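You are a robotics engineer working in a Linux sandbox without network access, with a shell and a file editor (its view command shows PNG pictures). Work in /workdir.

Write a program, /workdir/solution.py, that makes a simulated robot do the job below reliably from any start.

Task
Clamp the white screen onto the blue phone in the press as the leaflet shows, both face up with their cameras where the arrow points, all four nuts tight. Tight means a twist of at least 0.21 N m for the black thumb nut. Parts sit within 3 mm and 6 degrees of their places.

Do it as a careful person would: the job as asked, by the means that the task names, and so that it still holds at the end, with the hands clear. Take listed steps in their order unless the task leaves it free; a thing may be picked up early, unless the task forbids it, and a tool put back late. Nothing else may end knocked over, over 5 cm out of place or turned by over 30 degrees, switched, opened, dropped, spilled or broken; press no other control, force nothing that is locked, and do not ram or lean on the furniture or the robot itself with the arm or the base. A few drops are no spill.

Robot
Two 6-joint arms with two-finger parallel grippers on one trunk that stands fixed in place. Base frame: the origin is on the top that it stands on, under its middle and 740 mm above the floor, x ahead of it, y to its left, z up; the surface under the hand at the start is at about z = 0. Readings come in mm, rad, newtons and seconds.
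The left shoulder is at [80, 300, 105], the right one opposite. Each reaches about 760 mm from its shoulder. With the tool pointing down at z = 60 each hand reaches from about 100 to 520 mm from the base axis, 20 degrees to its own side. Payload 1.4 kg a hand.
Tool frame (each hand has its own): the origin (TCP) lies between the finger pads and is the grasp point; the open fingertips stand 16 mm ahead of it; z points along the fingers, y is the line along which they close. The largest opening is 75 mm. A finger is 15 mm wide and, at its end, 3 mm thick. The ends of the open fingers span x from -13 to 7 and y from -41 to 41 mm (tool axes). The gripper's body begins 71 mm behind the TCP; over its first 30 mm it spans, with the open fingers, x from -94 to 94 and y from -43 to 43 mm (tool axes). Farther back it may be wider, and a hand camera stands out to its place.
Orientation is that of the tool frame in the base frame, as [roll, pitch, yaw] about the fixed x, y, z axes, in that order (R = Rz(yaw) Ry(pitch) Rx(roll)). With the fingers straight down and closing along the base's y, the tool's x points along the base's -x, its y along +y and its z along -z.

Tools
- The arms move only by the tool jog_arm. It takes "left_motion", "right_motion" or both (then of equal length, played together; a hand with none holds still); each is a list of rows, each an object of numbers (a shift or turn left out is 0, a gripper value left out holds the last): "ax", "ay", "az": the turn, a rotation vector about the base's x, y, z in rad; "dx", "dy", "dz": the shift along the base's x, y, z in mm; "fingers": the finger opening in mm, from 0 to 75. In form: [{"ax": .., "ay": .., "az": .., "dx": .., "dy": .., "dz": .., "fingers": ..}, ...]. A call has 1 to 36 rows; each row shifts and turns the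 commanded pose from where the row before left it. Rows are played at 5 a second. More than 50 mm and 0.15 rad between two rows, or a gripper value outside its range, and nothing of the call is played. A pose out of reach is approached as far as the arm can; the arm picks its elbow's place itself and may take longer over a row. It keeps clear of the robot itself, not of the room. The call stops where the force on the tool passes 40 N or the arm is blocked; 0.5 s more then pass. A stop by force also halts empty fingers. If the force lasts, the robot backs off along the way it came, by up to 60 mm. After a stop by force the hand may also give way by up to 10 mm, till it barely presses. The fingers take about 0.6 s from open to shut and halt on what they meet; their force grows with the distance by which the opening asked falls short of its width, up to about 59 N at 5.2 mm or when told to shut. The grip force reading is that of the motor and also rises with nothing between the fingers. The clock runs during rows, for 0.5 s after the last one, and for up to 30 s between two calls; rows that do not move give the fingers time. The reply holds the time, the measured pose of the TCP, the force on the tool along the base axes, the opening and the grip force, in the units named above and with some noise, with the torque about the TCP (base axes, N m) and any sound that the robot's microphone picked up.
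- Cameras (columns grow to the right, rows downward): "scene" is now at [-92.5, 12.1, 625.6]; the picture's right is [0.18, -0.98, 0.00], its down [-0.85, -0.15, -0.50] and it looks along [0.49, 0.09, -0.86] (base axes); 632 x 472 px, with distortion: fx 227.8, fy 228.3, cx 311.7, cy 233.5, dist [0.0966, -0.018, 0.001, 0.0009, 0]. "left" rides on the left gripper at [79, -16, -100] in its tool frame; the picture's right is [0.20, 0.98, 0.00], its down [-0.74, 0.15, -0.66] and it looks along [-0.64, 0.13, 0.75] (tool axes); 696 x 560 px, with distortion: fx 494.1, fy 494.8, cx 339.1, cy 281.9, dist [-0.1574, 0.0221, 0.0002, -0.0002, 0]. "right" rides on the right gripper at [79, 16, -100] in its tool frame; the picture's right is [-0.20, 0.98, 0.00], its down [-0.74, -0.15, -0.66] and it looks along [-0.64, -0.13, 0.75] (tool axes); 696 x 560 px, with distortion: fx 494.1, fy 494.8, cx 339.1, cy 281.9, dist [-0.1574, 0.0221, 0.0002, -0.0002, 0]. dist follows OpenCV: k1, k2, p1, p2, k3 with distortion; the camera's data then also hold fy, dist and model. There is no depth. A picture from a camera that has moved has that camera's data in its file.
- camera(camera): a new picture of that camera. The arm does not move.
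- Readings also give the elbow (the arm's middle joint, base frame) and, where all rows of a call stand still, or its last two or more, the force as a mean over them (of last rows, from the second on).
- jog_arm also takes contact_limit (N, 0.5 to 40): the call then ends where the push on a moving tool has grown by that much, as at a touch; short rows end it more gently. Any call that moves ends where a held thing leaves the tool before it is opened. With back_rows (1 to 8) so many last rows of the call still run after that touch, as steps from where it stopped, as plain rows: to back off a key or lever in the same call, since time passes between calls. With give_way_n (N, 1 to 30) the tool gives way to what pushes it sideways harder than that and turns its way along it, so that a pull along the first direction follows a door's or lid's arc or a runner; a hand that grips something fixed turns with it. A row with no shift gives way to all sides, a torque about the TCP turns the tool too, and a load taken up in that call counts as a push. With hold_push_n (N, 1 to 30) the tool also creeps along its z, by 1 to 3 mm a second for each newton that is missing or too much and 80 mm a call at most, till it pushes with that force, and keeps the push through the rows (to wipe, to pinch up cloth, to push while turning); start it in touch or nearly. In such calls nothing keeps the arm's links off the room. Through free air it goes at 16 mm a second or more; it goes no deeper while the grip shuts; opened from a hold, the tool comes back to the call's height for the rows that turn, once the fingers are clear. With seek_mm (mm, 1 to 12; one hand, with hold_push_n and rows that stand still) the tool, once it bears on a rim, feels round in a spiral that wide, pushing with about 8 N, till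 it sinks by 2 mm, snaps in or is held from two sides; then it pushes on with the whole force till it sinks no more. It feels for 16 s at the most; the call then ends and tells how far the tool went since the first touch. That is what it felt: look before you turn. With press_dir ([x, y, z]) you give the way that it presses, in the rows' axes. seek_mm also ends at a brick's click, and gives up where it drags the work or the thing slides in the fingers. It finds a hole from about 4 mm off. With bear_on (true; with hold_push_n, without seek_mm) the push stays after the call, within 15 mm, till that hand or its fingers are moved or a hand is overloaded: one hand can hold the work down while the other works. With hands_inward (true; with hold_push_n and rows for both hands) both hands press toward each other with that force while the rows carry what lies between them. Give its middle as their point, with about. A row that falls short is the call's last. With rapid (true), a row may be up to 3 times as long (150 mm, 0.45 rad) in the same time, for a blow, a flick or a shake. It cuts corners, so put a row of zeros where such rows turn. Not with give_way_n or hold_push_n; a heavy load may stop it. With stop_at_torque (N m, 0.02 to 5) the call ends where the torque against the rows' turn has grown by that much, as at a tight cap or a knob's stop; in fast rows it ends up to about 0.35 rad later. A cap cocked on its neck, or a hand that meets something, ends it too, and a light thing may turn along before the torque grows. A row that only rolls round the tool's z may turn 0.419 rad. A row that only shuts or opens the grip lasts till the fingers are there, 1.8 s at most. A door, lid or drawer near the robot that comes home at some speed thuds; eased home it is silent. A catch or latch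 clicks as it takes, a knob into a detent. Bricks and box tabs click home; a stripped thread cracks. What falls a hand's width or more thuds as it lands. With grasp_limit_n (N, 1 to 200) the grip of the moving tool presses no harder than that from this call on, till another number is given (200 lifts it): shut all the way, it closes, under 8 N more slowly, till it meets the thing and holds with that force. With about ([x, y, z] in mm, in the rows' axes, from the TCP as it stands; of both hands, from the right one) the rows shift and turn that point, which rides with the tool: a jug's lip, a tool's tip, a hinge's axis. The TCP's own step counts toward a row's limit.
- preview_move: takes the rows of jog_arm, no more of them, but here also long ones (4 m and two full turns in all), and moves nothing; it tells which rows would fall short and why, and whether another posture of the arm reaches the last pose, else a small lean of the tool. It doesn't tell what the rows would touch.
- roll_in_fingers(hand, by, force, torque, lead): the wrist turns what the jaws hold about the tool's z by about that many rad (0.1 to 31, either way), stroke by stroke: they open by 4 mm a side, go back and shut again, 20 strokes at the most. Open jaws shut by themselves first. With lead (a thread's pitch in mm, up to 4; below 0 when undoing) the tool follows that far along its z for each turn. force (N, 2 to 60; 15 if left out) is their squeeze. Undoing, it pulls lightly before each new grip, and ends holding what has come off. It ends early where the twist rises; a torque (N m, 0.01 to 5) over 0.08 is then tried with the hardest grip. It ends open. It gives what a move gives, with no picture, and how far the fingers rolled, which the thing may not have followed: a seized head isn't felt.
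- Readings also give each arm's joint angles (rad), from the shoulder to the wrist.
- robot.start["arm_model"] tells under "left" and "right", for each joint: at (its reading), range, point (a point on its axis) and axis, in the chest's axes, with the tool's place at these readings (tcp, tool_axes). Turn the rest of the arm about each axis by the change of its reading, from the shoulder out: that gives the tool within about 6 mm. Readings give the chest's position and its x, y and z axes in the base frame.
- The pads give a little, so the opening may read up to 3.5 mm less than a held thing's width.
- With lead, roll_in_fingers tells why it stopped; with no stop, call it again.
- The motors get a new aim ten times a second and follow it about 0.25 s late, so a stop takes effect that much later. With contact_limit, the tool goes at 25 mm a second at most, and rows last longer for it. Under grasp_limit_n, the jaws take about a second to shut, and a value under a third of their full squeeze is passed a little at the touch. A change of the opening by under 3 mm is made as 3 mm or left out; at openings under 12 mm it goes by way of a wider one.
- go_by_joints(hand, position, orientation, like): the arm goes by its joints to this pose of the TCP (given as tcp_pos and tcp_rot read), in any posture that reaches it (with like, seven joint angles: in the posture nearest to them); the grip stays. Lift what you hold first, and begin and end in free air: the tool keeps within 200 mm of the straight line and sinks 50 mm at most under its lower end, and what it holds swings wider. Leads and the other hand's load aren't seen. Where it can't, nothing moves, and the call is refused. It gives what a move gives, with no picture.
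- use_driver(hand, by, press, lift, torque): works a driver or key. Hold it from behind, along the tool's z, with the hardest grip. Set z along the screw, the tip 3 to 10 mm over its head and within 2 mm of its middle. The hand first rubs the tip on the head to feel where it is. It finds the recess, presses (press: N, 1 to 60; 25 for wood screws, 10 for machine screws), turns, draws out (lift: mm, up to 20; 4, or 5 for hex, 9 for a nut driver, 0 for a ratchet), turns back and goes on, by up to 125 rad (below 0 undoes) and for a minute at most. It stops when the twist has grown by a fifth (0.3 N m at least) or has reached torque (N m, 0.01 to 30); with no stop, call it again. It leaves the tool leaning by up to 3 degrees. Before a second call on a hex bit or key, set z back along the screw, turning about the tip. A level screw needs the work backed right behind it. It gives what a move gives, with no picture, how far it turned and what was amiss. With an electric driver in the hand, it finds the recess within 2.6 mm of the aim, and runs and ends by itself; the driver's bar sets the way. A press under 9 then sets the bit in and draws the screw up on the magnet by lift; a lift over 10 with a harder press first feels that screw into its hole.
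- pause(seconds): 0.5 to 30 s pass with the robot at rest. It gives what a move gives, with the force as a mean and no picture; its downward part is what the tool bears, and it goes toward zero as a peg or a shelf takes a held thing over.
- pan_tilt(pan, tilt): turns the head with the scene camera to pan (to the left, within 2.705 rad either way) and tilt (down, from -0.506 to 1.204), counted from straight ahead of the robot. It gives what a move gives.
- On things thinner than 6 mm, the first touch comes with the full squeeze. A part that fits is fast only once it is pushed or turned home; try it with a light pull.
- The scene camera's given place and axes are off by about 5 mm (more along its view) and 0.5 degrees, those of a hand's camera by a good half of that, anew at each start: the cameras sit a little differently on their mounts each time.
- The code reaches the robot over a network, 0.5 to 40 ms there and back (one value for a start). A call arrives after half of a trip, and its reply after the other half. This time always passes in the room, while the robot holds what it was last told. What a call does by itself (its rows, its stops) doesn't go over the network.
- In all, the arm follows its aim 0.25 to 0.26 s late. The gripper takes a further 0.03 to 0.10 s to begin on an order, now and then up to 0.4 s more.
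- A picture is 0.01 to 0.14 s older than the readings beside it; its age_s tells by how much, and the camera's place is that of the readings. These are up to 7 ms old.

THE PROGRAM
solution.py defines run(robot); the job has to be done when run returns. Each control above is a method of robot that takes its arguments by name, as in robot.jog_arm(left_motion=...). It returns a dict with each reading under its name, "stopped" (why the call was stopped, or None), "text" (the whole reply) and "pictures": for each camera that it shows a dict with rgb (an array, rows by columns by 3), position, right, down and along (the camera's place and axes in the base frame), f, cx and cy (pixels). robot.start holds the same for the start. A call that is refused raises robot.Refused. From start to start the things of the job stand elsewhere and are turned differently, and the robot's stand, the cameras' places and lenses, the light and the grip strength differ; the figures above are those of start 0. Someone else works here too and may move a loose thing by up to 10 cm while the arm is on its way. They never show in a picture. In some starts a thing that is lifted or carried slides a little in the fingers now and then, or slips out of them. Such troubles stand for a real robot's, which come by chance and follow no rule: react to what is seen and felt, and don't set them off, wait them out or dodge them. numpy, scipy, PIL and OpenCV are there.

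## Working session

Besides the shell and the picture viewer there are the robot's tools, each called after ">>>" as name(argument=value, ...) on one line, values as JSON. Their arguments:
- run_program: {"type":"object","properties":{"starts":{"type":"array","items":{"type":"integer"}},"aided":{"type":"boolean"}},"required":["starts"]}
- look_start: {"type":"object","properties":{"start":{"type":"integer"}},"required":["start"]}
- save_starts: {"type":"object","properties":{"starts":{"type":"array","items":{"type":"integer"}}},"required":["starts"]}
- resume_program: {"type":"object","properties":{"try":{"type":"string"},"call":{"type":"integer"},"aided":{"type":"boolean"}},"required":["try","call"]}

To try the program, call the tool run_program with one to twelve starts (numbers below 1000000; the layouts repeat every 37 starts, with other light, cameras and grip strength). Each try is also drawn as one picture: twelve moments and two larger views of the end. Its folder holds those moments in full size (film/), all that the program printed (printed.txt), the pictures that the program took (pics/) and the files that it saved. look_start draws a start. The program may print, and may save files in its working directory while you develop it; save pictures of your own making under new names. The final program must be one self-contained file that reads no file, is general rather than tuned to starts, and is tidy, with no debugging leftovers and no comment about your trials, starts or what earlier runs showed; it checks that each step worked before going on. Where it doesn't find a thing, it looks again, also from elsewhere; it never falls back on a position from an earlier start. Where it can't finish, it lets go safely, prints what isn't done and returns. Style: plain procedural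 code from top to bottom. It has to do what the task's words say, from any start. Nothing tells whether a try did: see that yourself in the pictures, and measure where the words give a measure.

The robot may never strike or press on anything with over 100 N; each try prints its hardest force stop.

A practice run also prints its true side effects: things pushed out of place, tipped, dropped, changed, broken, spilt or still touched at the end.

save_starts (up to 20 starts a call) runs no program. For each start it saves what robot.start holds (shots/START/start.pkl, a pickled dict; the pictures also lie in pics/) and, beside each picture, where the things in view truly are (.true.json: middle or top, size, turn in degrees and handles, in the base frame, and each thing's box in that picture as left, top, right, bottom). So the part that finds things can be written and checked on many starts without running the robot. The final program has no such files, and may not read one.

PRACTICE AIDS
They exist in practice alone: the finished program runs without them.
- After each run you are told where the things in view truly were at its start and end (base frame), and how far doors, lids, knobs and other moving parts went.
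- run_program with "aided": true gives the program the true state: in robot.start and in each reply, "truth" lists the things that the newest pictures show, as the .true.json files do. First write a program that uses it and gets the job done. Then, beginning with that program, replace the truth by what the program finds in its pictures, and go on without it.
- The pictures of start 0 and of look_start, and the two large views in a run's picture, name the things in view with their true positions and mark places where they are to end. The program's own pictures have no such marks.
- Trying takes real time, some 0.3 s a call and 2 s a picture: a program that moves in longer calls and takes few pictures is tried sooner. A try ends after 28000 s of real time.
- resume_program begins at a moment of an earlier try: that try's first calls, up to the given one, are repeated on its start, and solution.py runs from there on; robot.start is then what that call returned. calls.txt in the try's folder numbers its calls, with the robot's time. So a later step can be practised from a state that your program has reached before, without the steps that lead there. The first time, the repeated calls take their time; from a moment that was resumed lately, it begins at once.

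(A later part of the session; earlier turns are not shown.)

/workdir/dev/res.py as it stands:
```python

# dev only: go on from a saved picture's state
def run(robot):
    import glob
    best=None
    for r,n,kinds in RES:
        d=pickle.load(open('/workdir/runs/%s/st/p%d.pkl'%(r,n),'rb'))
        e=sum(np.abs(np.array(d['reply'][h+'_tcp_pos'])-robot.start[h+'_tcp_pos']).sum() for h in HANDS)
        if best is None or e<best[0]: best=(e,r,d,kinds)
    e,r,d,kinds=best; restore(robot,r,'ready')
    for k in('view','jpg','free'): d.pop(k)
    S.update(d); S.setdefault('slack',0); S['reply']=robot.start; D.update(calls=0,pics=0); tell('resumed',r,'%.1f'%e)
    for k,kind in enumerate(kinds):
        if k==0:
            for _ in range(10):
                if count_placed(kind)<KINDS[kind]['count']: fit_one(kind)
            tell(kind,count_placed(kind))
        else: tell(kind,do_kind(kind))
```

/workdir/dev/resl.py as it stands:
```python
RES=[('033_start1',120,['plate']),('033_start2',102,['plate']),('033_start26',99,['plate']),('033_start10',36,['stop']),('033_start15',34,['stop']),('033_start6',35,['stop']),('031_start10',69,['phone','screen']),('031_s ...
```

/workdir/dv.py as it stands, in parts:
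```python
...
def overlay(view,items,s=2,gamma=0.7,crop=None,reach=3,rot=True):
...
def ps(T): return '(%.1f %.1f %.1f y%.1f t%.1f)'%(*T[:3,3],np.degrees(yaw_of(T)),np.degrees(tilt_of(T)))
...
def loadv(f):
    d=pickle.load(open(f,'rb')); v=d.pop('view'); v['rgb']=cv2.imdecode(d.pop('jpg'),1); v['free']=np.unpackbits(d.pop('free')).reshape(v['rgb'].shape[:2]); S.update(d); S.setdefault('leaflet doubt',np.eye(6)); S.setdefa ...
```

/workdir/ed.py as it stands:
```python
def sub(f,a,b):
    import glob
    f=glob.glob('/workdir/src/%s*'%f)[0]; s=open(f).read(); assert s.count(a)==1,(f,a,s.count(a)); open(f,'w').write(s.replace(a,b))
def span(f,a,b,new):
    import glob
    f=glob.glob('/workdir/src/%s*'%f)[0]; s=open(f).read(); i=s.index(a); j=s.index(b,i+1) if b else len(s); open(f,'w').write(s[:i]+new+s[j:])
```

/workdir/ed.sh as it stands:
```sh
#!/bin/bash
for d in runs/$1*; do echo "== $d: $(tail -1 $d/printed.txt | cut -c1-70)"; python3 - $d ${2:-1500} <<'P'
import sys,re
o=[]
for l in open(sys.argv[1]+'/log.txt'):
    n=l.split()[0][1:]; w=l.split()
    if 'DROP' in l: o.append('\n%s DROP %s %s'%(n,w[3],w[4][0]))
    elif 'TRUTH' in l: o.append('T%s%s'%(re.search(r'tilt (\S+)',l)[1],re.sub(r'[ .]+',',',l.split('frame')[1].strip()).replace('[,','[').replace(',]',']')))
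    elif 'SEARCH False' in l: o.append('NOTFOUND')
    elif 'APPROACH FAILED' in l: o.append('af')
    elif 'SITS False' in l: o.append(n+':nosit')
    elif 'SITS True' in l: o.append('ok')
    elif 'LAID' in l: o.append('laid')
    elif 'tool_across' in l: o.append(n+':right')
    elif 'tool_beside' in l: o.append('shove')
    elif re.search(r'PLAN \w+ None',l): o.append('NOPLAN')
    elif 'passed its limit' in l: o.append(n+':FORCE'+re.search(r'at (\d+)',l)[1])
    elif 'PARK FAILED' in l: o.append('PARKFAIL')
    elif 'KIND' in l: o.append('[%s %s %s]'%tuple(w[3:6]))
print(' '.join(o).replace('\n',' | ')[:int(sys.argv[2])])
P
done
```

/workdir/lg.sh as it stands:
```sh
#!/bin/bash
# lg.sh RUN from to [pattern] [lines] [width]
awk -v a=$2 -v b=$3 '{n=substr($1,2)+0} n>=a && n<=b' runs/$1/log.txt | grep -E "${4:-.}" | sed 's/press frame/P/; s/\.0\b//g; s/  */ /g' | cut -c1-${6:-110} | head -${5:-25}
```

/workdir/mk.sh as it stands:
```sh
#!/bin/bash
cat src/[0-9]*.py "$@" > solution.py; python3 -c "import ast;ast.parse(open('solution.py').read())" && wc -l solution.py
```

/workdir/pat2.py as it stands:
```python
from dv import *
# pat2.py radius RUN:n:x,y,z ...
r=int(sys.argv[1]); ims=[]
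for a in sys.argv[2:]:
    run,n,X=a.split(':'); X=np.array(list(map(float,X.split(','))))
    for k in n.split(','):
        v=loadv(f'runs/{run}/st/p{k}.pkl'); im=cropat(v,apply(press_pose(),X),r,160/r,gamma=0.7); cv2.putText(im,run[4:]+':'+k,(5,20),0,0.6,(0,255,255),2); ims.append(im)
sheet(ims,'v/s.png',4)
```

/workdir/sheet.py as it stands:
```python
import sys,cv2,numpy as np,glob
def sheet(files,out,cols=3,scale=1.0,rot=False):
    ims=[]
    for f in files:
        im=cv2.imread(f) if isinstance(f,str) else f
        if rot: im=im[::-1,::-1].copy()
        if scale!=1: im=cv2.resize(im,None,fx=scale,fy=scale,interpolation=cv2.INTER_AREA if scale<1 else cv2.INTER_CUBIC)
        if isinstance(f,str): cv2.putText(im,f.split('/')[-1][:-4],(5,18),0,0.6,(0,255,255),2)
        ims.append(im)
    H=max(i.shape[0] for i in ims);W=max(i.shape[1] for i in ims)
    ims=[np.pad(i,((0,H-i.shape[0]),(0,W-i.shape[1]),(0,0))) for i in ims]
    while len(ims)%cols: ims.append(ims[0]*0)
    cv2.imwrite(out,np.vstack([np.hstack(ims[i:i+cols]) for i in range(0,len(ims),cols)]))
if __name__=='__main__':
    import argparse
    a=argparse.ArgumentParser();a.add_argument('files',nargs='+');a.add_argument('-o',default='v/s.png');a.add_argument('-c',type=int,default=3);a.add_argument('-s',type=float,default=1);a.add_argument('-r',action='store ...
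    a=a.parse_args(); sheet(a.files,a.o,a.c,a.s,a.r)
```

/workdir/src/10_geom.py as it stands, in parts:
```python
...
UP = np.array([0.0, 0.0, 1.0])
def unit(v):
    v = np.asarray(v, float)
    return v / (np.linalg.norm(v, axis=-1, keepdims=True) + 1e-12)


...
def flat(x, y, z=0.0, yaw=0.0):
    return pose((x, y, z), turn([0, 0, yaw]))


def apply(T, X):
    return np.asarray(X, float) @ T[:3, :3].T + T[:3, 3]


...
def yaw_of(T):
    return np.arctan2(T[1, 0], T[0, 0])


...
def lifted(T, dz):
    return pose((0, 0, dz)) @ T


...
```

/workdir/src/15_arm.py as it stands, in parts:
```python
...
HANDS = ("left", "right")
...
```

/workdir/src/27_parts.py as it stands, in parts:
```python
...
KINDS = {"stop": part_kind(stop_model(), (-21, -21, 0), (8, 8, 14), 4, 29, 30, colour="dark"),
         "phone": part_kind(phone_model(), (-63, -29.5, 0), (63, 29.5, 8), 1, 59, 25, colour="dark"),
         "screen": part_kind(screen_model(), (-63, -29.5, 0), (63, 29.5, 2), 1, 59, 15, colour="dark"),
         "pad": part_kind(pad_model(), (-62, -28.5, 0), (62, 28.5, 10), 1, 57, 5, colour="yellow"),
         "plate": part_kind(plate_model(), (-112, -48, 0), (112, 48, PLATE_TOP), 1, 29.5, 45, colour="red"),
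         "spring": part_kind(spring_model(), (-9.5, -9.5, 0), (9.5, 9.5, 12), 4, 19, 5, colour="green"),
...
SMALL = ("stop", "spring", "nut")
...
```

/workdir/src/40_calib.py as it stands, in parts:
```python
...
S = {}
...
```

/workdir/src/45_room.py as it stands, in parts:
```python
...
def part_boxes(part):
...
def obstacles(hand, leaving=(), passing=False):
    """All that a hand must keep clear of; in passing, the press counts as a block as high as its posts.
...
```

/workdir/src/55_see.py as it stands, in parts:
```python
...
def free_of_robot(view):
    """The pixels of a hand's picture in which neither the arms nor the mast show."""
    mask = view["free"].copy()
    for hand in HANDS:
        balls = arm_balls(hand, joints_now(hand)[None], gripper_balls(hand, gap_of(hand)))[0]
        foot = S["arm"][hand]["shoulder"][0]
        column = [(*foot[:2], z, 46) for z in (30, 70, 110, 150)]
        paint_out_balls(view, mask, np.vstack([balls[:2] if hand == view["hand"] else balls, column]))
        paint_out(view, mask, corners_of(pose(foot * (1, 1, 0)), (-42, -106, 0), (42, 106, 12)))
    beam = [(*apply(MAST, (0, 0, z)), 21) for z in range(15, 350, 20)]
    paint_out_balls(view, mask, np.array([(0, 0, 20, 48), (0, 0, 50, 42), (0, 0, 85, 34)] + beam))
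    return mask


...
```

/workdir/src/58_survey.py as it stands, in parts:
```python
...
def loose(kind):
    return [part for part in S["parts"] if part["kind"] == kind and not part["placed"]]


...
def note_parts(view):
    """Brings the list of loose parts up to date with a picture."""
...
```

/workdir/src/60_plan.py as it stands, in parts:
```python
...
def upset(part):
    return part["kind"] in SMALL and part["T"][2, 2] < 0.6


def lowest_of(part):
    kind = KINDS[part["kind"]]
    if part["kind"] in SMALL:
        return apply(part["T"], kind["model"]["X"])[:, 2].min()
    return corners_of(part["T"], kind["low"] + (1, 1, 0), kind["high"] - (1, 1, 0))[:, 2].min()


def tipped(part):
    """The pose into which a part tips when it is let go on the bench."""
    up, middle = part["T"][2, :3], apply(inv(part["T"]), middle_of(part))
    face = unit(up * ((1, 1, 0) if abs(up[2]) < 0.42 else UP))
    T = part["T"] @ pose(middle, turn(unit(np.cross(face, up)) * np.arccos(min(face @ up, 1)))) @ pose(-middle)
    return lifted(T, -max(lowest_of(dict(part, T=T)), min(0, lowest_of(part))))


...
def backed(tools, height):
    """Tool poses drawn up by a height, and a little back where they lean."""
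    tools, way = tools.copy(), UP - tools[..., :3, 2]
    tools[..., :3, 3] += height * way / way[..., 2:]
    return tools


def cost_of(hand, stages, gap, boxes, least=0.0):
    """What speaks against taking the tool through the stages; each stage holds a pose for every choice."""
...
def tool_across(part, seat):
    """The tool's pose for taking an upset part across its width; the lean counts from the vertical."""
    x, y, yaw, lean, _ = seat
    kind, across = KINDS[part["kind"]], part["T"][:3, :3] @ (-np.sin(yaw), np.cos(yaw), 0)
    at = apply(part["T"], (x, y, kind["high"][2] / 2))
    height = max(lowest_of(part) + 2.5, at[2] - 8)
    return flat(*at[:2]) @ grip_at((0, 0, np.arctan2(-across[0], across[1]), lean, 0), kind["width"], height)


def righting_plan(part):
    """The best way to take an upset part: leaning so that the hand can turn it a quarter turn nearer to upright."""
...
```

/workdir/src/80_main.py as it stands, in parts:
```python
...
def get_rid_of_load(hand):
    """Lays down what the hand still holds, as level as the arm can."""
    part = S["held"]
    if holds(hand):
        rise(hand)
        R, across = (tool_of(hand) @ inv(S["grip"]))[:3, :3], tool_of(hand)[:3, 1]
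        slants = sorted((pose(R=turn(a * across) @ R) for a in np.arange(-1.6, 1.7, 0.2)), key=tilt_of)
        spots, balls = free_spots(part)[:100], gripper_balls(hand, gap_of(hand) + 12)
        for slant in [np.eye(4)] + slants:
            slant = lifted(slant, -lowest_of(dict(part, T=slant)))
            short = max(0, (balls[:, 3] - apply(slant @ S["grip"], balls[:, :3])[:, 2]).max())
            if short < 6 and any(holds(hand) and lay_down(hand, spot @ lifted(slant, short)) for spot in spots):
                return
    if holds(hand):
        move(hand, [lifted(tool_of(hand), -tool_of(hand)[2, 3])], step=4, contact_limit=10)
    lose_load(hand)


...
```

>>> run_program(starts=[0,4,5,9,11,13,14,16], aided=true)

```text
start 0: the program ran to its end; ended at 1416 s after 878 calls; force stops 0; side effects: none; picture: runs/041_start0/film.png
truly, at the start (base frame, mm): corner stop middle [557.0, 252.0, 7.0], turned 171.0 degrees; corner stop middle [176.0, 160.0, 7.0], turned 20.0 degrees; corner stop middle [358.0, 262.0, 7.0], turned -137.0 degrees; corner stop middle [170.0, -25.0, 7.0], turned -74.0 degrees; blue phone body middle [436.0, 255.0, 15.0], turned -89.0 degrees; white screen middle [440.0, 94.0, 12.0], turned -95.0 degrees; yellow foam pad middle [320.0, 432.0, 5.0], turned -42.0 degrees; red press plate middle [476.0, -317.0, 17.0], turned -5.0 degrees; rubber spring middle [173.0, 68.0, 6.0], turned 103.0 degrees; rubber spring middle [227.0, -330.0, 6.0], turned -16.0 degrees; rubber spring middle [318.0, -381.0, 6.0], turned 92.0 degrees; rubber spring middle [189.0, -194.0, 6.0], turned 2.0 degrees; black thumb nut middle [258.0, -209.0, 7.0], turned -111.0 degrees; black thumb nut middle [249.0, -8.0, 7.0], turned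 90.0 degrees; black thumb nut middle [235.0, -109.0, 7.0], turned -70.0 degrees; black thumb nut middle [249.0, -274.0, 7.0], turned 168.0 degrees
truly, at the end (base frame, mm): corner stop middle [294.0, -41.0, 22.0], turned 180.0 degrees; corner stop middle [294.0, 87.0, 22.0], turned 89.0 degrees; red press plate middle [325.0, 23.0, 51.0], turned 90.0 degrees; rubber spring middle [360.0, -76.0, 46.0], turned 8.0 degrees; rubber spring middle [360.0, 120.0, 46.0], turned -144.0 degrees; black thumb nut middle [290.0, -76.0, 59.0], turned -41.0 degrees; black thumb nut middle [290.0, 120.0, 59.0], turned -34.0 degrees; black thumb nut middle [360.0, 120.0, 59.0], turned -108.0 degrees; black thumb nut middle [360.0, -76.0, 59.0], turned 83.0 degrees; leaflet middle [598.0, 1.0, 133.0], turned -92.0 degrees
real 936 0.54 0.55 0.93 0.53
Done: the screen is clamped on the phone and all four nuts are tight.

start 4: the program ran to its end; ended at 1605 s after 1046 calls; force stops 0; side effects: none; picture: runs/041_start4/film.png
truly, at the start (base frame, mm): corner stop middle [201.0, -25.0, 7.0], turned -136.0 degrees; corner stop middle [85.0, 50.0, 7.0], turned 115.0 degrees; corner stop middle [296.0, -232.0, 7.0], turned -65.0 degrees; corner stop middle [150.0, 207.0, 7.0], turned -67.0 degrees; blue phone body middle [273.0, 129.0, 15.0], turned -7.0 degrees; white screen middle [407.0, 34.0, 12.0], turned -47.0 degrees; yellow foam pad middle [13.0, 162.0, 5.0], turned 126.0 degrees; red press plate middle [587.0, -275.0, 17.0], turned 20.0 degrees; rubber spring middle [366.0, -360.0, 6.0], turned -36.0 degrees; rubber spring middle [527.0, -70.0, 6.0], turned 8.0 degrees; rubber spring middle [415.0, -503.0, 6.0], turned 21.0 degrees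; rubber spring middle [469.0, -491.0, 6.0], turned 80.0 degrees; black thumb nut middle [115.0, -74.0, 7.0], turned -20.0 degrees; black thumb nut middle [490.0, -167.0, 7.0], turned 18.0 degrees; black thumb nut middle [346.0, -289.0, 7.0], turned 113.0 degrees; black thumb nut middle [295.0, -372.0, 7.0], turned 45.0 degrees
truly, at the end (base frame, mm): red press plate middle [356.0, -108.0, 52.0], turned 135.0 degrees; rubber spring middle [262.0, -63.0, 46.0], turned -157.0 degrees; rubber spring middle [311.0, -14.0, 46.0], turned 51.0 degrees; rubber spring middle [449.0, -153.0, 46.0], turned 91.0 degrees; black thumb nut middle [400.0, -202.0, 59.0], turned -98.0 degrees; black thumb nut middle [449.0, -152.0, 59.0], turned 36.0 degrees; black thumb nut middle [261.0, -63.0, 59.0], turned -173.0 degrees; black thumb nut middle [311.0, -14.0, 59.0], turned 78.0 degrees; leaflet middle [549.0, 110.0, 133.0], turned -45.0 degrees
real 1002 0.51 0.56 0.54 0.52
Done: the screen is clamped on the phone and all four nuts are tight.

start 5: the program ran to its end; ended at 1393 s after 935 calls; force stops 0; side effects: none; picture: runs/041_start5/film.png
truly, at the start (base frame, mm): corner stop middle [365.0, 415.0, 7.0], turned 63.0 degrees; corner stop middle [581.0, 378.0, 7.0], turned 172.0 degrees; corner stop middle [189.0, 466.0, 7.0], turned -78.0 degrees; corner stop middle [178.0, 80.0, 7.0], turned 79.0 degrees; blue phone body middle [459.0, 336.0, 14.0], turned -82.0 degrees; white screen middle [459.0, 180.0, 12.0], turned -88.0 degrees; yellow foam pad middle [516.0, 488.0, 5.0], turned -48.0 degrees; red press plate middle [540.0, -232.0, 17.0], turned 99.0 degrees; rubber spring middle [322.0, -187.0, 6.0], turned -29.0 degrees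; rubber spring middle [145.0, -182.0, 6.0], turned -80.0 degrees; rubber spring middle [244.0, 85.0, 6.0], turned -130.0 degrees; rubber spring middle [398.0, -34.0, 6.0], turned 90.0 degrees; black thumb nut middle [268.0, -102.0, 7.0], turned 115.0 degrees; black thumb nut middle [160.0, 20.0, 7.0], turned 171.0 degrees; black thumb nut middle [468.0, 52.0, 7.0], turned 52.0 degrees; black thumb nut middle [348.0, -81.0, 7.0], turned -28.0 degrees
truly, at the end (base frame, mm): corner stop middle [294.0, 58.0, 22.0], turned -179.0 degrees; corner stop middle [294.0, 187.0, 22.0], turned 89.0 degrees; red press plate middle [324.0, 122.0, 52.0], turned 90.0 degrees; rubber spring middle [359.0, 221.0, 47.0], turned 82.0 degrees; black thumb nut middle [290.0, 24.0, 59.0], turned 7.0 degrees; black thumb nut middle [290.0, 220.0, 59.0], turned -33.0 degrees; black thumb nut middle [360.0, 220.0, 59.0], turned 8.0 degrees; black thumb nut middle [360.0, 24.0, 59.0], turned -104.0 degrees; leaflet middle [619.0, 123.0, 133.0], turned -90.0 degrees
real 912 0.49 0.71 0.45 0.54
Done: the screen is clamped on the phone and all four nuts are tight.

start 9: the program ran to its end; ended at 1444 s after 945 calls; force stops 0; side effects: none; picture: runs/041_start9/film.png
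truly, at the start (base frame, mm): corner stop middle [229.0, 378.0, 7.0], turned -46.0 degrees; corner stop middle [163.0, 24.0, 7.0], turned 176.0 degrees; corner stop middle [243.0, 108.0, 7.0], turned 14.0 degrees; corner stop middle [195.0, 198.0, 7.0], turned 32.0 degrees; blue phone body middle [459.0, 149.0, 14.0], turned -104.0 degrees; white screen middle [419.0, -46.0, 9.0], turned -87.0 degrees; yellow foam pad middle [347.0, 171.0, 5.0], turned 96.0 degrees; red press plate middle [442.0, -383.0, 17.0], turned -14.0 degrees; rubber spring middle [191.0, -506.0, 6.0], turned 81.0 degrees; rubber spring middle [307.0, -282.0, 6.0], turned -175.0 degrees; rubber spring middle [200.0, -154.0, 6.0], turned 151.0 degrees; rubber spring middle [244.0, -310.0, 6.0], turned -71.0 degrees; black thumb nut middle [369.0, -498.0, 7.0], turned -86.0 degrees; black thumb nut middle [250.0, -44.0, 7.0], turned -47.0 degrees; leaflet middle [618.0, -32.0, 133.0], turned -90.0 degrees
truly, at the end (base frame, mm): corner stop middle [295.0, -142.0, 22.0], turned 177.0 degrees; corner stop middle [294.0, -13.0, 22.0], turned 90.0 degrees; red press plate middle [325.0, -78.0, 52.0], turned 90.0 degrees; rubber spring middle [360.0, 21.0, 46.0], turned -86.0 degrees; rubber spring middle [360.0, -176.0, 46.0], turned -135.0 degrees; black thumb nut middle [290.0, 21.0, 59.0], turned -105.0 degrees; black thumb nut middle [360.0, -175.0, 59.0], turned -87.0 degrees; black thumb nut middle [360.0, 20.0, 59.0], turned -78.0 degrees; black thumb nut middle [290.0, -175.0, 59.0], turned -174.0 degrees; leaflet middle [618.0, -32.0, 133.0], turned -90.0 degrees
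real 922 0.54 0.47 0.59 0.48
Done: the screen is clamped on the phone and all four nuts are tight.

start 11: the program ran to its end; ended at 1482 s after 1032 calls; force stops 0; side effects: none; picture: runs/041_start11/film.png
truly, at the start (base frame, mm): corner stop middle [231.0, 79.0, 7.0], turned -98.0 degrees; corner stop middle [212.0, 494.0, 7.0], turned 32.0 degrees; blue phone body middle [427.0, 342.0, 15.0], turned -94.0 degrees; white screen middle [427.0, 72.0, 1.0], turned -86.0 degrees; yellow foam pad middle [437.0, 418.0, 5.0], turned 178.0 degrees; red press plate middle [437.0, -177.0, 17.0], turned -87.0 degrees; rubber spring middle [245.0, -144.0, 6.0], turned -137.0 degrees; rubber spring middle [326.0, -112.0, 6.0], turned 31.0 degrees; rubber spring middle [192.0, -7.0, 6.0], turned -179.0 degrees; rubber spring middle [165.0, -84.0, 6.0], turned 107.0 degrees; black thumb nut middle [334.0, -231.0, 7.0], turned -118.0 degrees; black thumb nut middle [249.0, 28.0, 7.0], turned -4.0 degrees; black thumb nut middle [90.0, -119.0, 7.0], turned -85.0 degrees; black thumb nut middle [262.0, -255.0, 7.0], turned -161.0 degrees; leaflet middle [616.0, 89.0, 133.0], turned -90.0 degrees
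truly, at the end (base frame, mm): corner stop middle [294.0, 58.0, 22.0], turned -179.0 degrees; corner stop middle [294.0, 187.0, 22.0], turned 89.0 degrees; red press plate middle [325.0, 123.0, 52.0], turned -90.0 degrees; rubber spring middle [360.0, 220.0, 46.0], turned -6.0 degrees; black thumb nut middle [360.0, 24.0, 59.0], turned 121.0 degrees; black thumb nut middle [360.0, 221.0, 59.0], turned -127.0 degrees; black thumb nut middle [290.0, 220.0, 59.0], turned 115.0 degrees; black thumb nut middle [290.0, 24.0, 59.0], turned -93.0 degrees; leaflet middle [616.0, 89.0, 133.0], turned -90.0 degrees
real 949 0.52 0.54 0.55 0.56
Done: the screen is clamped on the phone and all four nuts are tight.

start 13: the program ran to its end; ended at 1596 s after 713 calls; force stops 0; side effects: none; picture: runs/041_start13/film.png
truly, at the start (base frame, mm): corner stop middle [259.0, 233.0, 7.0], turned -63.0 degrees; corner stop middle [167.0, -45.0, 7.0], turned 121.0 degrees; corner stop middle [259.0, 303.0, 7.0], turned -42.0 degrees; corner stop middle [198.0, 160.0, 7.0], turned -139.0 degrees; blue phone body middle [371.0, 167.0, 5.0], turned -72.0 degrees; white screen middle [423.0, -8.0, 10.0], turned -83.0 degrees; yellow foam pad middle [532.0, 301.0, 5.0], turned 33.0 degrees; red press plate middle [382.0, -394.0, 17.0], turned -176.0 degrees; rubber spring middle [158.0, -161.0, 6.0], turned -91.0 degrees; rubber spring middle [330.0, -269.0, 6.0], turned -132.0 degrees; black thumb nut middle [234.0, -211.0, 7.0], turned 20.0 degrees; black thumb nut middle [448.0, -161.0, 7.0], turned -33.0 degrees; black thumb nut middle [277.0, -278.0, 7.0], turned -124.0 degrees; black thumb nut middle [458.0, -518.0, 7.0], turned -131.0 degrees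; leaflet middle [608.0, -18.0, 133.0], turned -87.0 degrees
truly, at the end (base frame, mm): corner stop middle [356.0, -141.0, 22.0], turned -90.0 degrees; corner stop middle [355.0, -14.0, 22.0], turned 0.0 degrees; corner stop middle [295.0, -141.0, 22.0], turned 180.0 degrees; corner stop middle [295.0, -13.0, 22.0], turned 89.0 degrees; blue phone body middle [420.0, 19.0, 18.0], turned -71.0 degrees; white screen middle [416.0, -8.0, 12.0], turned -91.0 degrees; yellow foam pad middle [532.0, 301.0, 5.0], turned 33.0 degrees; red press plate middle [382.0, -394.0, 17.0], turned -176.0 degrees; rubber spring middle [158.0, -161.0, 6.0], turned -91.0 degrees; rubber spring middle [330.0, -269.0, 6.0], turned -132.0 degrees; rubber spring middle [379.0, -544.0, 6.0], turned -38.0 degrees; black thumb nut middle [234.0, -211.0, 7.0], turned 20.0 degrees; black thumb nut middle [448.0, -161.0, 7.0], turned -33.0 degrees; black thumb nut middle [277.0, -278.0, 7.0], turned -124.0 degrees; black thumb nut middle [458.0, -518.0, 7.0], turned -131.0 degrees; leaflet middle [608.0, -18.0, 133.0], turned -87.0 degrees
real 1208 0.00 0.00 0.00 0.00
Not done: putting in place: phone, screen, pad, plate, spring, nut; tightening the nuts

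start 14: the program ran to its end; ended at 1300 s after 862 calls; force stops 0; side effects: none; picture: runs/041_start14/film.png
truly, at the start (base frame, mm): corner stop middle [12.0, 190.0, 7.0], turned -126.0 degrees; corner stop middle [128.0, 70.0, 7.0], turned -26.0 degrees; corner stop middle [295.0, -209.0, 7.0], turned 107.0 degrees; corner stop middle [190.0, -42.0, 7.0], turned 162.0 degrees; blue phone body middle [279.0, 104.0, 15.0], turned -49.0 degrees; white screen middle [401.0, 23.0, 12.0], turned -45.0 degrees; yellow foam pad middle [175.0, 196.0, 5.0], turned 57.0 degrees; red press plate middle [720.0, -244.0, 17.0], turned 37.0 degrees; rubber spring middle [561.0, -313.0, 6.0], turned -59.0 degrees; rubber spring middle [478.0, -261.0, 6.0], turned 55.0 degrees; rubber spring middle [599.0, -206.0, 6.0], turned 138.0 degrees; rubber spring middle [250.0, -284.0, 6.0], turned -37.0 degrees; black thumb nut middle [527.0, -71.0, 7.0], turned -150.0 degrees; black thumb nut middle [308.0, -334.0, 7.0], turned 53.0 degrees; black thumb nut middle [357.0, -451.0, 7.0], turned 107.0 degrees; black thumb nut middle [519.0, -414.0, 7.0], turned 66.0 degrees
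truly, at the end (base frame, mm): corner stop middle [288.0, -84.0, 22.0], turned 135.0 degrees; corner stop middle [379.0, -175.0, 22.0], turned -136.0 degrees; corner stop middle [423.0, -132.0, 22.0], turned -45.0 degrees; corner stop middle [332.0, -41.0, 22.0], turned 45.0 degrees; blue phone body middle [356.0, -108.0, 19.0], turned -45.0 degrees; white screen middle [356.0, -108.0, 24.0], turned -45.0 degrees; red press plate middle [356.0, -108.0, 52.0], turned 135.0 degrees; rubber spring middle [449.0, -152.0, 46.0], turned 140.0 degrees; black thumb nut middle [449.0, -152.0, 59.0], turned 117.0 degrees; black thumb nut middle [400.0, -202.0, 59.0], turned -90.0 degrees; black thumb nut middle [261.0, -63.0, 59.0], turned 135.0 degrees; black thumb nut middle [311.0, -14.0, 59.0], turned 78.0 degrees; leaflet middle [563.0, 100.0, 133.0], turned -45.0 degrees
real 913 0.56 0.53 0.52 0.58
Done: the screen is clamped on the phone and all four nuts are tight.

start 16: the program ran to its end; ended at 568 s after 331 calls; force stops 0; side effects: none; picture: runs/041_start16/film.png
truly, at the start (base frame, mm): corner stop middle [260.0, 94.0, 7.0], turned -117.0 degrees; corner stop middle [247.0, -92.0, 7.0], turned -112.0 degrees; corner stop middle [159.0, 79.0, 7.0], turned 48.0 degrees; corner stop middle [55.0, 97.0, 7.0], turned -89.0 degrees; blue phone body middle [358.0, 156.0, 4.0], turned -110.0 degrees; white screen middle [439.0, -13.0, 12.0], turned -90.0 degrees; yellow foam pad middle [490.0, 280.0, 5.0], turned 90.0 degrees; red press plate middle [434.0, -487.0, 17.0], turned 86.0 degrees; rubber spring middle [308.0, -249.0, 6.0], turned -70.0 degrees; rubber spring middle [159.0, -53.0, 6.0], turned -163.0 degrees;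 rubber spring middle [231.0, -230.0, 6.0], turned -11.0 degrees; black thumb nut middle [264.0, -393.0, 7.0], turned -1.0 degrees; black thumb nut middle [420.0, -147.0, 7.0], turned -154.0 degrees; leaflet middle [601.0, -144.0, 133.0], turned -89.0 degrees
truly, at the end (base frame, mm): corner stop middle [356.0, -142.0, 22.0], turned -90.0 degrees; corner stop middle [294.0, -142.0, 22.0], turned 180.0 degrees; corner stop middle [294.0, -14.0, 22.0], turned 88.0 degrees; corner stop middle [356.0, -14.0, 22.0], turned 0.0 degrees; blue phone body middle [324.0, -78.0, 19.0], turned -90.0 degrees; white screen middle [326.0, -78.0, 24.0], turned -90.0 degrees; yellow foam pad middle [326.0, -77.0, 30.0], turned 90.0 degrees; red press plate middle [390.0, -170.0, 51.0], turned 87.0 degrees; rubber spring middle [308.0, -249.0, 6.0], turned -70.0 degrees; rubber spring middle [159.0, -53.0, 6.0], turned -163.0 degrees; rubber spring middle [221.0, -443.0, 6.0], turned 120.0 degrees; rubber spring middle [231.0, -230.0, 6.0], turned -11.0 degrees; black thumb nut middle [264.0, -393.0, 7.0], turned -1.0 degrees; black thumb nut middle [420.0, -147.0, 7.0], turned -154.0 degrees; black thumb nut middle [177.0, -391.0, 7.0], turned 49.0 degrees; black thumb nut middle [336.0, -531.0, 7.0], turned -162.0 degrees
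real 462 0.00 0.00 0.00
Not done: putting in place: plate, spring, nut; tightening the nuts
```

```bash
cd /workdir; ./ed.sh 041 2000 | sed 's/\(NOPLAN \)\{3,\}/NOPLAN.. /g; s/\(NOTFOUND \)\{3,\}/NOTFOUND.. /g; s/\[[a-z]* True [0-9]*\]//g; s/ok //g; s/DROP //g; s/  */ /g' | cut -c1-560;  grep -E "DROP phone|TRUTH phone" runs/041_start13/log.txt | cut -c1-100 | head -3; ./lg.sh 041_start16 280 335 'PLAN|DROP|TRUTH|FAILED|STOP|refit plate' 14 170
```

```text
== runs/041_start0: Done: the screen is clamped on the phone and all four nuts are tight.
af | 93 stop s T180[-30,-24,22] 100:nosit af 104:right laid 120:right T90[36,-179,15] laid T0[-4,-200,7] | 190 stop f T0[-219,50,7] T14[64,-31,26] 213:nosit | 262 phone f | 329 pad f T0[-382,22,5] | 374 plate s | 443 spring f T0[194,29,6] | 526 nut f T0[233,-15,7] | 565 nut f T0[-48,9,47] 
== runs/041_start11: Done: the screen is clamped on the phone and all four nuts are tight.
 | 95 stop s T0[-44,16,22] 103:nosit | 138 stop s T90[-29,-73,15] 145:nosit 149:right laid 166:right T90[-2,-120,15] laid T0[-35,-111,7] laid | 252 phone f T10[-179,103,15] | 312 pad f T9[-87,89,18] | 349 plate f T0[112,113,17] | 386 spring r | 426 spring f T0[192,-148,6] | 561 nut r | 578 nut s T180[-196,5,7] 585:nosit 612:nosit 612:right laid 628:right laid 
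== runs/041_start13: Not done: putting in place: phone, screen, pad, plate, spring, nut; ti
 | 75 stop f T0[-63,18,22] 80:nosit laid T0[-6,-117,7] | 108 stop f T0[17,75,7] laid | 203 phone f T178[-97,95,18] NOTFOUND.. [phone False 1208]
== runs/041_start14: Done: the screen is clamped on the phone and all four nuts are tight.
 | 51 stop f T0[24,-17,22] | 86 stop f T90[-151,24,11] 90:right af 92:right laid T0[-50,-110,7] | 212 screen f T0[-1,34,30] 217:nosit | 299 spring f T0[-56,-45,46] laid T0[-13,-110,6] | 330 spring f T0[-67,-11,46] | 451 nut f T0[-4,-90,7] | 467 nut f T0[102,-124,7] 
== runs/041_start16: Not done: putting in place: plate, spring, nut; tightening the nuts
 | 63 stop r laid | 156 stop f T0[55,-54,22] | 195 phone f T3[-130,72,18] | 264 pad f T0[-118,128,16] | 300 plate f T67[92,64,51] NOPLAN.. [plate False 462]
== runs/041_start4: Done: the screen is clamped on the phone and all four nuts are tight.
 | 83 stop f T0[10,102,7] | 97 stop r laid T0[40,119,7] | 209 screen r T0[1,1,30] 233:nosit af af | 289 pad f T9[-156,40,15] | 334 plate f T46[150,38,47] NOPLAN NOPLAN af NOPLAN.. T43[150,41,45] NOPLAN | 402 spring f T90[15,-88,9] 406:right 416:right laid 433:right T90[22,-114,9] laid T180[10,-117,6] | 461 spring f T90[-17,-92,9] 465:right laid T0[-25,-115,6] | 616 nut f T0[10,-45,47] | 633 nut f T0[-48,-3,47] 
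== runs/041_start5: Done: the screen is clamped on the phone and all four nuts are tight.
 | 90 stop f T0[-54,14,22] 95:nosit | 109 stop f T0[-56,-96,7] af laid shove | 245 screen f T13[5,80,11] 250:nosit | 285 pad f T0[-141,113,16] | 322 plate f T4[129,106,30] | 394 spring r | 410 spring f T0[146,-43,6] | 537 nut f T180[-1,-102,7] | 550 nut r 575:nosit 575:right laid 591:right laid 
== runs/041_start9: Done: the screen is clamped on the phone and all four nuts are tight.
 | 108 stop f T0[-162,-57,7] | 124 stop f T0[-128,-72,7] shove shove af shove | 241 screen f | 279 pad f T32[-61,71,19] | 316 plate f T3[216,88,24] | 374 spring f T90[207,71,9] 378:right laid T0[177,54,6] | 428 spring f T90[75,84,9] 432:right laid T0[54,114,6] | 504 nut s | 521 nut f T180[160,45,7] 526:nosit 552:nosit 552:right laid 568:right laid 
[203 p63] DROP phone follow press frame (-33.7 20.3 91.0 y4.2 t2.6) gap 0.0
[207 p64] TRUTH phone [420.0, 19.0, 18.0] tilt 178 press frame [-97.  95.  18.]
[287 p83] PLAN plate right slot 0 cost 1.1 seat [0, 0, 5.24, 0.26, 0] gap 45 at (438.5 -488.8 -4.1 y85.5 t1.9)
[290 p84] refit plate 0.64 1057 d [ 1.2 1. 0.7 -1.3 -0.5 0.5]
[292 p85] refit plate 0.69 1203 d [-0.7 -0.4 0.8 -0.4 0. -0.2]
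[297 p86] refit plate 0.56 980 d [ 0.4 -1. -0. -0. -0.1 -0.2]
[297 p86] refit plate 0.92 1503 d [-1.9 2.8 2.3 -0.2 0.3 -0.5]
[300 p86] DROP plate follow P (45.5 36.7 98.5 y177 t0.9) gap 0
[300 p86] TRAVEL FAILED right (324.3 -78.9 109.7 y-149.6 t165.1)
[304 p87] TRUTH plate [390, -170, 51] tilt 67 P [92. 64. 51.]
[304 p87] PLAN plate None
[310 p90] PLAN plate None
[312 p91] PLAN plate None
[314 p92] PLAN plate None
[316 p93] PLAN plate None
[318 p94] PLAN plate None
```

```bash
cd /workdir; python pat2.py 200 041_start13:64,65,66,67:-97,95,18; sed -n 1,47p src/27_parts.py
```

```text
# ---------------------------------------------------------------- the parts (own frames: on their foot, z up)

SLAB_TOP, PIN_TOP, POST_TOP, PLATE_TOP = 14.0, 26.0, 68.0, 6.0
CORNERS = [(1, 1), (1, -1), (-1, -1), (-1, 1)]
POSTS = np.array(CORNERS) * (98.0, 35.0)
PINS = np.array(CORNERS) * (70.5, 37.0)
STANDS, STAND = [flat(-60, 125), flat(-220, 110)], ((-45, -20, 0), (45, 20, 11))  # of screen and phone, by the press


def arrow(tail, head, tip, shaft, wide, y):
    return np.array([[tail, -shaft], [head, -shaft], [head, -wide], [tip, 0], [head, wide], [head, shaft],
                     [tail, shaft]]) + (0, y)


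def press_model():
    """x runs along the arrow."""
    slab = rect(-119.9, 119.9, -59.9, 59.9)
    pieces = [loft([(slab, 0), (slab, 12.6), (rect(-118.5, 118.5, -58.5, 58.5), SLAB_TOP)], ANY, crease=0),
              drawn(arrow(-40, 17.8, 40, 6.05, 15, 0), SLAB_TOP, ORANGE),
              drawn(arrow(-25, 11, 25, 2.4, 6, -52), SLAB_TOP, ORANGE)]
    pieces += [only_hiding(block(rect(*ends, -12, 12), 0, 5, ANY)) for ends in ((-143, -120), (120, 143))]
    for post, pin in zip(POSTS, PINS):
        rod, square = circle(3.9, *post, 24), rect(-3, 3, -3, 3) + pin
        pieces.append(loft([(rod, SLAB_TOP), (rod, 66.5), (circle(3.1, *post, 24), POST_TOP)], ANY, crease=0, smooth=True))
        pieces.append(loft([(square, SLAB_TOP), (square, 24.2), (rect(-1.7, 1.7, -1.7, 1.7) + pin, PIN_TOP)], ANY))
    return make_model(pieces, 1.5)


def phone_model():
    """x runs towards the camera."""
    marks = [(rounded(60.1, 26.6, 4.5), LIGHT), (rect(-45.3, 15.1, -21.2, 21.2), DARK),
             (rect(20.2, 47.8, -21.2, 21.2), DARK), (rect(23.7, 36.6, -3.15, 16.8), LIGHT),
             (rect(25, 44.2, -14.3, -8), LIGHT), (rect(-56.8, -49.3, -14.7, 14.7), DARK),
             (circle(1, n=12) * (3.8, 4.7) + (54.8, 0), DARK)]
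    body = only_hiding(block(rounded(63, 29.5, 4), 0, 8, ANY))
    return make_model([body] + [drawn(poly, 8, colour) for poly, colour in marks], 1.5)


def screen_model():
    """x runs towards the camera."""
    marks = [rect(-52.2, 48.5, -26.45, 26.45), circle(3.1, 56.05, 0, 12), rect(55, 56.8, 8.4, 19.9)]
    return make_model([block(rounded(63, 29.55, 4), 0.4, 2, LIGHT, crease=0)] + [drawn(m, 2, DARK) for m in marks], 1.5)


def pad_model():
    return make_model([block(rounded(62, 28.4, 4), 0.8, 10, YELLOW, smooth=True)], 1.5)
```

View /workdir/v/s.png

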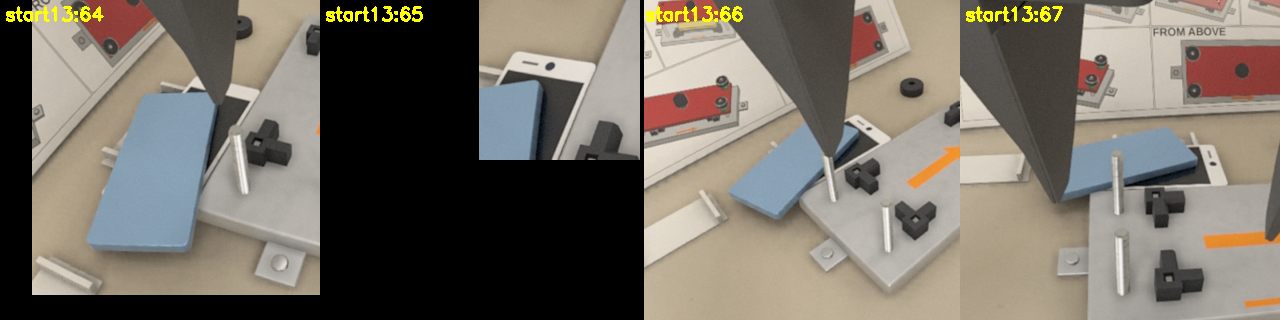

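```bash
cd /workdir; cat > e1.py <<'E'
from ed import *
sub('60','''    return part["kind"] in SMALL and part["T"][2, 2] < 0.6
''','''    return part["T"][2, 2] < 0.6 if part["kind"] in SMALL else part["kind"] == "plate" and part["T"][2, 2] < 0.77
''')
sub('60','''    at = apply(part["T"], (x, y, kind["high"][2] / 2))
''','''    at = apply(part["T"], (x, y, 25 if part["kind"] == "plate" else kind["high"][2] / 2))
''')
sub('60','''    for hand in HANDS:
        cost = cost_of(hand, [backed(tools, h) for h in (0, 14, 40)], gap, obstacles(hand, [part]))
''','''    board = part_boxes(part)[:part["kind"] == "plate"]
    for hand in HANDS:
        cost = cost_of(hand, [backed(tools, h) for h in (0, 14, 40)], gap, obstacles(hand, [part]) + board)
''')
sub('60','''    face = unit(up * ((1, 1, 0) if abs(up[2]) < 0.42 else UP))''','''    face = unit(up * ((1, 1, 0) if abs(up[2]) < 0.42 and part["kind"] in SMALL else UP))''')
E
python e1.py; cat > t73.py <<'E'
from dv import *
for run,n in (('041_start16',90),('041_start4',int(sys.argv[1])),('033_start2',103),('033_start26',99),('034_start1',3)):
    v=loadv(f'runs/{run}/st/p{n}.pkl'); S['dice']=np.random.default_rng(0); S['slack']=0
    if not loose('plate'): note_parts(v)
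    p=loose('plate')[0]; r=righting_plan(p); print(run,ps(p['T']),r['cost'],r.get('hand'),r.get('seat'))
E
grep -m2 "PLAN plate None" runs/041_start4/log.txt; python t73.py $(grep -m1 "PLAN plate None" runs/041_start4/log.txt | sed 's/.* p\([0-9]*\)\].*/\1/')
```

```text
[338 p91] PLAN plate None
[340 p92] PLAN plate None
041_start16 (374.7 -171.6 42.3 y86.4 t66.6) 5.83576816442102 right [0.   0.   4.71 0.13 0.  ]
041_start4 (478.2 -187.2 36.2 y74.4 t44.2) 4.752809161391008 right [0.   0.   4.71 0.26 0.  ]
033_start2 (391.7 -68.7 38.3 y53.9 t56.0) 5.875438351013893 right [0.   0.   4.71 0.13 0.  ]
033_start26 (392.7 -228.0 32.8 y97.0 t45.3) 3.1562966732040083 right [0.   0.   4.71 0.13 0.  ]
034_start1 (392.0 -160.3 34.7 y91.1 t48.1) 5.316899264011976 right [0.   0.   4.71 0.26 0.  ]
```

```bash
cd /workdir; cat > e1.py <<'E'
from ed import *
sub('80','''            slant = lifted(slant, -lowest_of(dict(part, T=slant)))
''','''            slant = flat(0, 0, -lowest_of(dict(part, T=slant)), -yaw_of(slant)) @ slant
''')
E
python e1.py; echo "RES=[('041_start16',90,['plate']),('041_start4',91,['plate'])]" > dev/resl.py; cat >> dev/resl.py <<'E'
E
sed -i "s/    for k,kind in enumerate(kinds):/    S['parts']=[p for p in S['parts'] if p['kind']!=kinds[0] or p['placed'] or kinds[0] in SMALL]\n    for k,kind in enumerate(kinds):/" dev/res.py; ./mk.sh dev/dbg.py dev/resl.py dev/res.py
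```

```text
2329 solution.py
```

>>> resume_program(try="041_start16", call=310)

```text
start 16: the program ran to its end; ended at 566 s after 50 calls; force stops 0; side effects: none; picture: runs/042_start16/film.png
truly, at the start (base frame, mm): corner stop middle [260.0, 94.0, 7.0], turned -117.0 degrees; corner stop middle [247.0, -92.0, 7.0], turned -112.0 degrees; corner stop middle [159.0, 79.0, 7.0], turned 48.0 degrees; corner stop middle [55.0, 97.0, 7.0], turned -89.0 degrees; blue phone body middle [358.0, 156.0, 4.0], turned -110.0 degrees; white screen middle [439.0, -13.0, 12.0], turned -90.0 degrees; yellow foam pad middle [490.0, 280.0, 5.0], turned 90.0 degrees; red press plate middle [434.0, -487.0, 17.0], turned 86.0 degrees; rubber spring middle [308.0, -249.0, 6.0], turned -70.0 degrees; rubber spring middle [159.0, -53.0, 6.0], turned -163.0 degrees; rubber spring middle [231.0, -230.0, 6.0], turned -11.0 degrees; black thumb nut middle [264.0, -393.0, 7.0], turned -1.0 degrees; black thumb nut middle [420.0, -147.0, 7.0], turned -154.0 degrees; leaflet middle [601.0, -144.0, 133.0], turned -89.0 degrees
truly, at the end (base frame, mm): corner stop middle [356.0, -142.0, 22.0], turned -90.0 degrees; corner stop middle [294.0, -142.0, 22.0], turned 180.0 degrees; corner stop middle [294.0, -14.0, 22.0], turned 88.0 degrees; corner stop middle [356.0, -14.0, 22.0], turned 0.0 degrees; blue phone body middle [324.0, -78.0, 19.0], turned -90.0 degrees; white screen middle [326.0, -78.0, 24.0], turned -90.0 degrees; yellow foam pad middle [326.0, -77.0, 30.0], turned 90.0 degrees; red press plate middle [390.0, -170.0, 51.0], turned 87.0 degrees; rubber spring middle [308.0, -249.0, 6.0], turned -70.0 degrees; rubber spring middle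 [159.0, -53.0, 6.0], turned -163.0 degrees; rubber spring middle [231.0, -230.0, 6.0], turned -11.0 degrees; black thumb nut middle [420.0, -147.0, 7.0], turned -154.0 degrees; leaflet middle [601.0, -144.0, 133.0], turned -89.0 degrees
resumed 041_start16 0.9
plate 0
```

>>> resume_program(try="041_start4", call=338)

```text
start 4: the program ran to its end; ended at 502 s after 37 calls; force stops 0; side effects: none; picture: runs/043_start4/film.png
truly, at the start (base frame, mm): corner stop middle [201.0, -25.0, 7.0], turned -136.0 degrees; corner stop middle [85.0, 50.0, 7.0], turned 115.0 degrees; corner stop middle [296.0, -232.0, 7.0], turned -65.0 degrees; corner stop middle [150.0, 207.0, 7.0], turned -67.0 degrees; blue phone body middle [273.0, 129.0, 15.0], turned -7.0 degrees; white screen middle [407.0, 34.0, 12.0], turned -47.0 degrees; yellow foam pad middle [13.0, 162.0, 5.0], turned 126.0 degrees; red press plate middle [587.0, -275.0, 17.0], turned 20.0 degrees; rubber spring middle [366.0, -360.0, 6.0], turned -36.0 degrees; rubber spring middle [527.0, -70.0, 6.0], turned 8.0 degrees; rubber spring middle [415.0, -503.0, 6.0], turned 21.0 degrees; rubber spring middle [469.0, -491.0, 6.0], turned 80.0 degrees; black thumb nut middle [115.0, -74.0, 7.0], turned -20.0 degrees; black thumb nut middle [490.0, -167.0, 7.0], turned 18.0 degrees; black thumb nut middle [346.0, -289.0, 7.0], turned 113.0 degrees; black thumb nut middle [295.0, -372.0, 7.0], turned 45.0 degrees
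truly, at the end (base frame, mm): blue phone body middle [354.0, -108.0, 19.0], turned -45.0 degrees; white screen middle [355.0, -109.0, 24.0], turned -45.0 degrees; red press plate middle [355.0, -108.0, 51.0], turned 135.0 degrees; rubber spring middle [366.0, -360.0, 6.0], turned -36.0 degrees; rubber spring middle [527.0, -70.0, 6.0], turned 8.0 degrees; rubber spring middle [415.0, -503.0, 6.0], turned 21.0 degrees; rubber spring middle [469.0, -491.0, 6.0], turned 80.0 degrees; black thumb nut middle [115.0, -74.0, 7.0], turned -20.0 degrees; black thumb nut middle [486.0, -169.0, 7.0], turned 24.0 degrees; black thumb nut middle [346.0, -289.0, 7.0], turned 113.0 degrees; black thumb nut middle [295.0, -372.0, 7.0], turned 45.0 degrees; leaflet middle [549.0, 110.0, 133.0], turned -45.0 degrees
resumed 041_start4 0.5
plate 1
```

```bash
cd /workdir; for r in 042_start16 043_start4; do ./lg.sh $r 0 200 'PLAN|FAILED|LAID|SITS|STOP|TAKE|SOUND' 12 130; done
```

```text
[2 p1] PLAN plate right slot tool_across cost 5 seat [0, 0, 4.71, 0.13, 0] gap 41 at (380.4 -169.1 47.2 y88.1 t58.2)
[4 p2] APPROACH FAILED
[4 p2] TAKE False gap 40.8 grip 0.2
[4 p2] PLAN plate right slot tool_across cost 5.5 seat [0, 0, 4.71, 0.13, 0] gap 41 at (369.7 -219.3 56.7 y87.5 t62.4)
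[13 p4] TAKE False gap 41.8 grip 0
[13 p4] PLAN plate right slot tool_across cost 7.4 seat [0, 0, 4.71, 0, 0] gap 41 at (369 -219.4 57.3 y87.7 t61.3)
[15 p5] APPROACH FAILED
[15 p5] TAKE False gap 41.8 grip 0.2
[15 p5] PLAN plate right slot tool_across cost 6.6 seat [0, 0, 4.71, 0, 0] gap 41 at (368.5 -143.5 58 y86.4 t69.3)
[20 p7] APPROACH FAILED
[20 p7] TAKE False gap 41.8 grip 0
[20 p7] PLAN plate right slot tool_across cost 8.4 seat [0, 0, 4.71, 0.26, 0] gap 41 at (366.5 -144.5 60 y86.6 t69.9)
[2 p1] PLAN plate right slot tool_across cost 5.5 seat [0, 0, 4.71, 0.39, 0] gap 41 at (467.7 -164.5 48.8 y75.6 t49.6)
[13 p3] TAKE False gap 41.8 grip 0.1
[13 p3] PLAN plate right slot tool_across cost 6.9 seat [0, 0, 4.71, 0.26, 0] gap 41 at (471.7 -169.5 43.8 y76.2 t48.8)
[15 p4] APPROACH FAILED
[15 p4] TAKE False gap 41.8 grip 0.1
[15 p4] PLAN plate right slot 0 cost 1.9 seat [0, 0, 4.97, 0.52, 0] gap 45 at (511 -187.3 8.8 y66 t12.5)
[24 p7] TAKE True gap 29 grip 42
[37 p10] SITS True plate
```

```bash
cd /workdir; ./lg.sh 042_start16 0 22 'refit plate|spot' 12 110; cat > t74.py <<'E'
from dv import *
ims=[]
for n in map(int,sys.argv[2].split(',')):
    v=loadv(f'runs/{sys.argv[1]}/st/p{n}.pkl'); ps_=loose('plate')
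    ims.append(cv2.resize(overlay(v,[(KINDS['plate']['model'],p['T']) for p in ps_],1),(430,346),interpolation=cv2.INTER_AREA))
sheet(ims,'v/s.png',3)
E
python t74.py 042_start16 2,3,6
```

```text
[2 p1] spot plate0.80@380,-169 spring0.99@230,-230 spring1.00@307,-249 spring0.99@219,-443
[4 p2] refit plate 0.48 947 d [ 1.8 13.5 -0.5 3.3 -0. -1.7]
[4 p2] spot plate0.78@369,-219
[6 p3] refit plate 0.69 1376 d [-0.1 2.5 -0.1 -0.3 0.1 0. ]
[8 p4] refit plate 0.73 1199 d [-0. -1.6 -0.3 -0.8 0.2 -0.2]
[15 p5] refit plate 0.39 792 d [-15.9 5.2 3. -0.2 -0.4 -1.2]
[15 p5] spot plate0.81@368,-143
[17 p6] refit plate 0.79 1288 d [-1.2 2.5 -1.1 0.5 0. 0.3]
[19 p7] refit plate 0.52 933 d [ 0.3 -1.7 1.7 -2.2 0.1 0.7]
[22 p8] refit plate 0.60 862 d [ -1.4 -10.3 -2.2 0.8 -0. -0.9]
[22 p8] spot 
```

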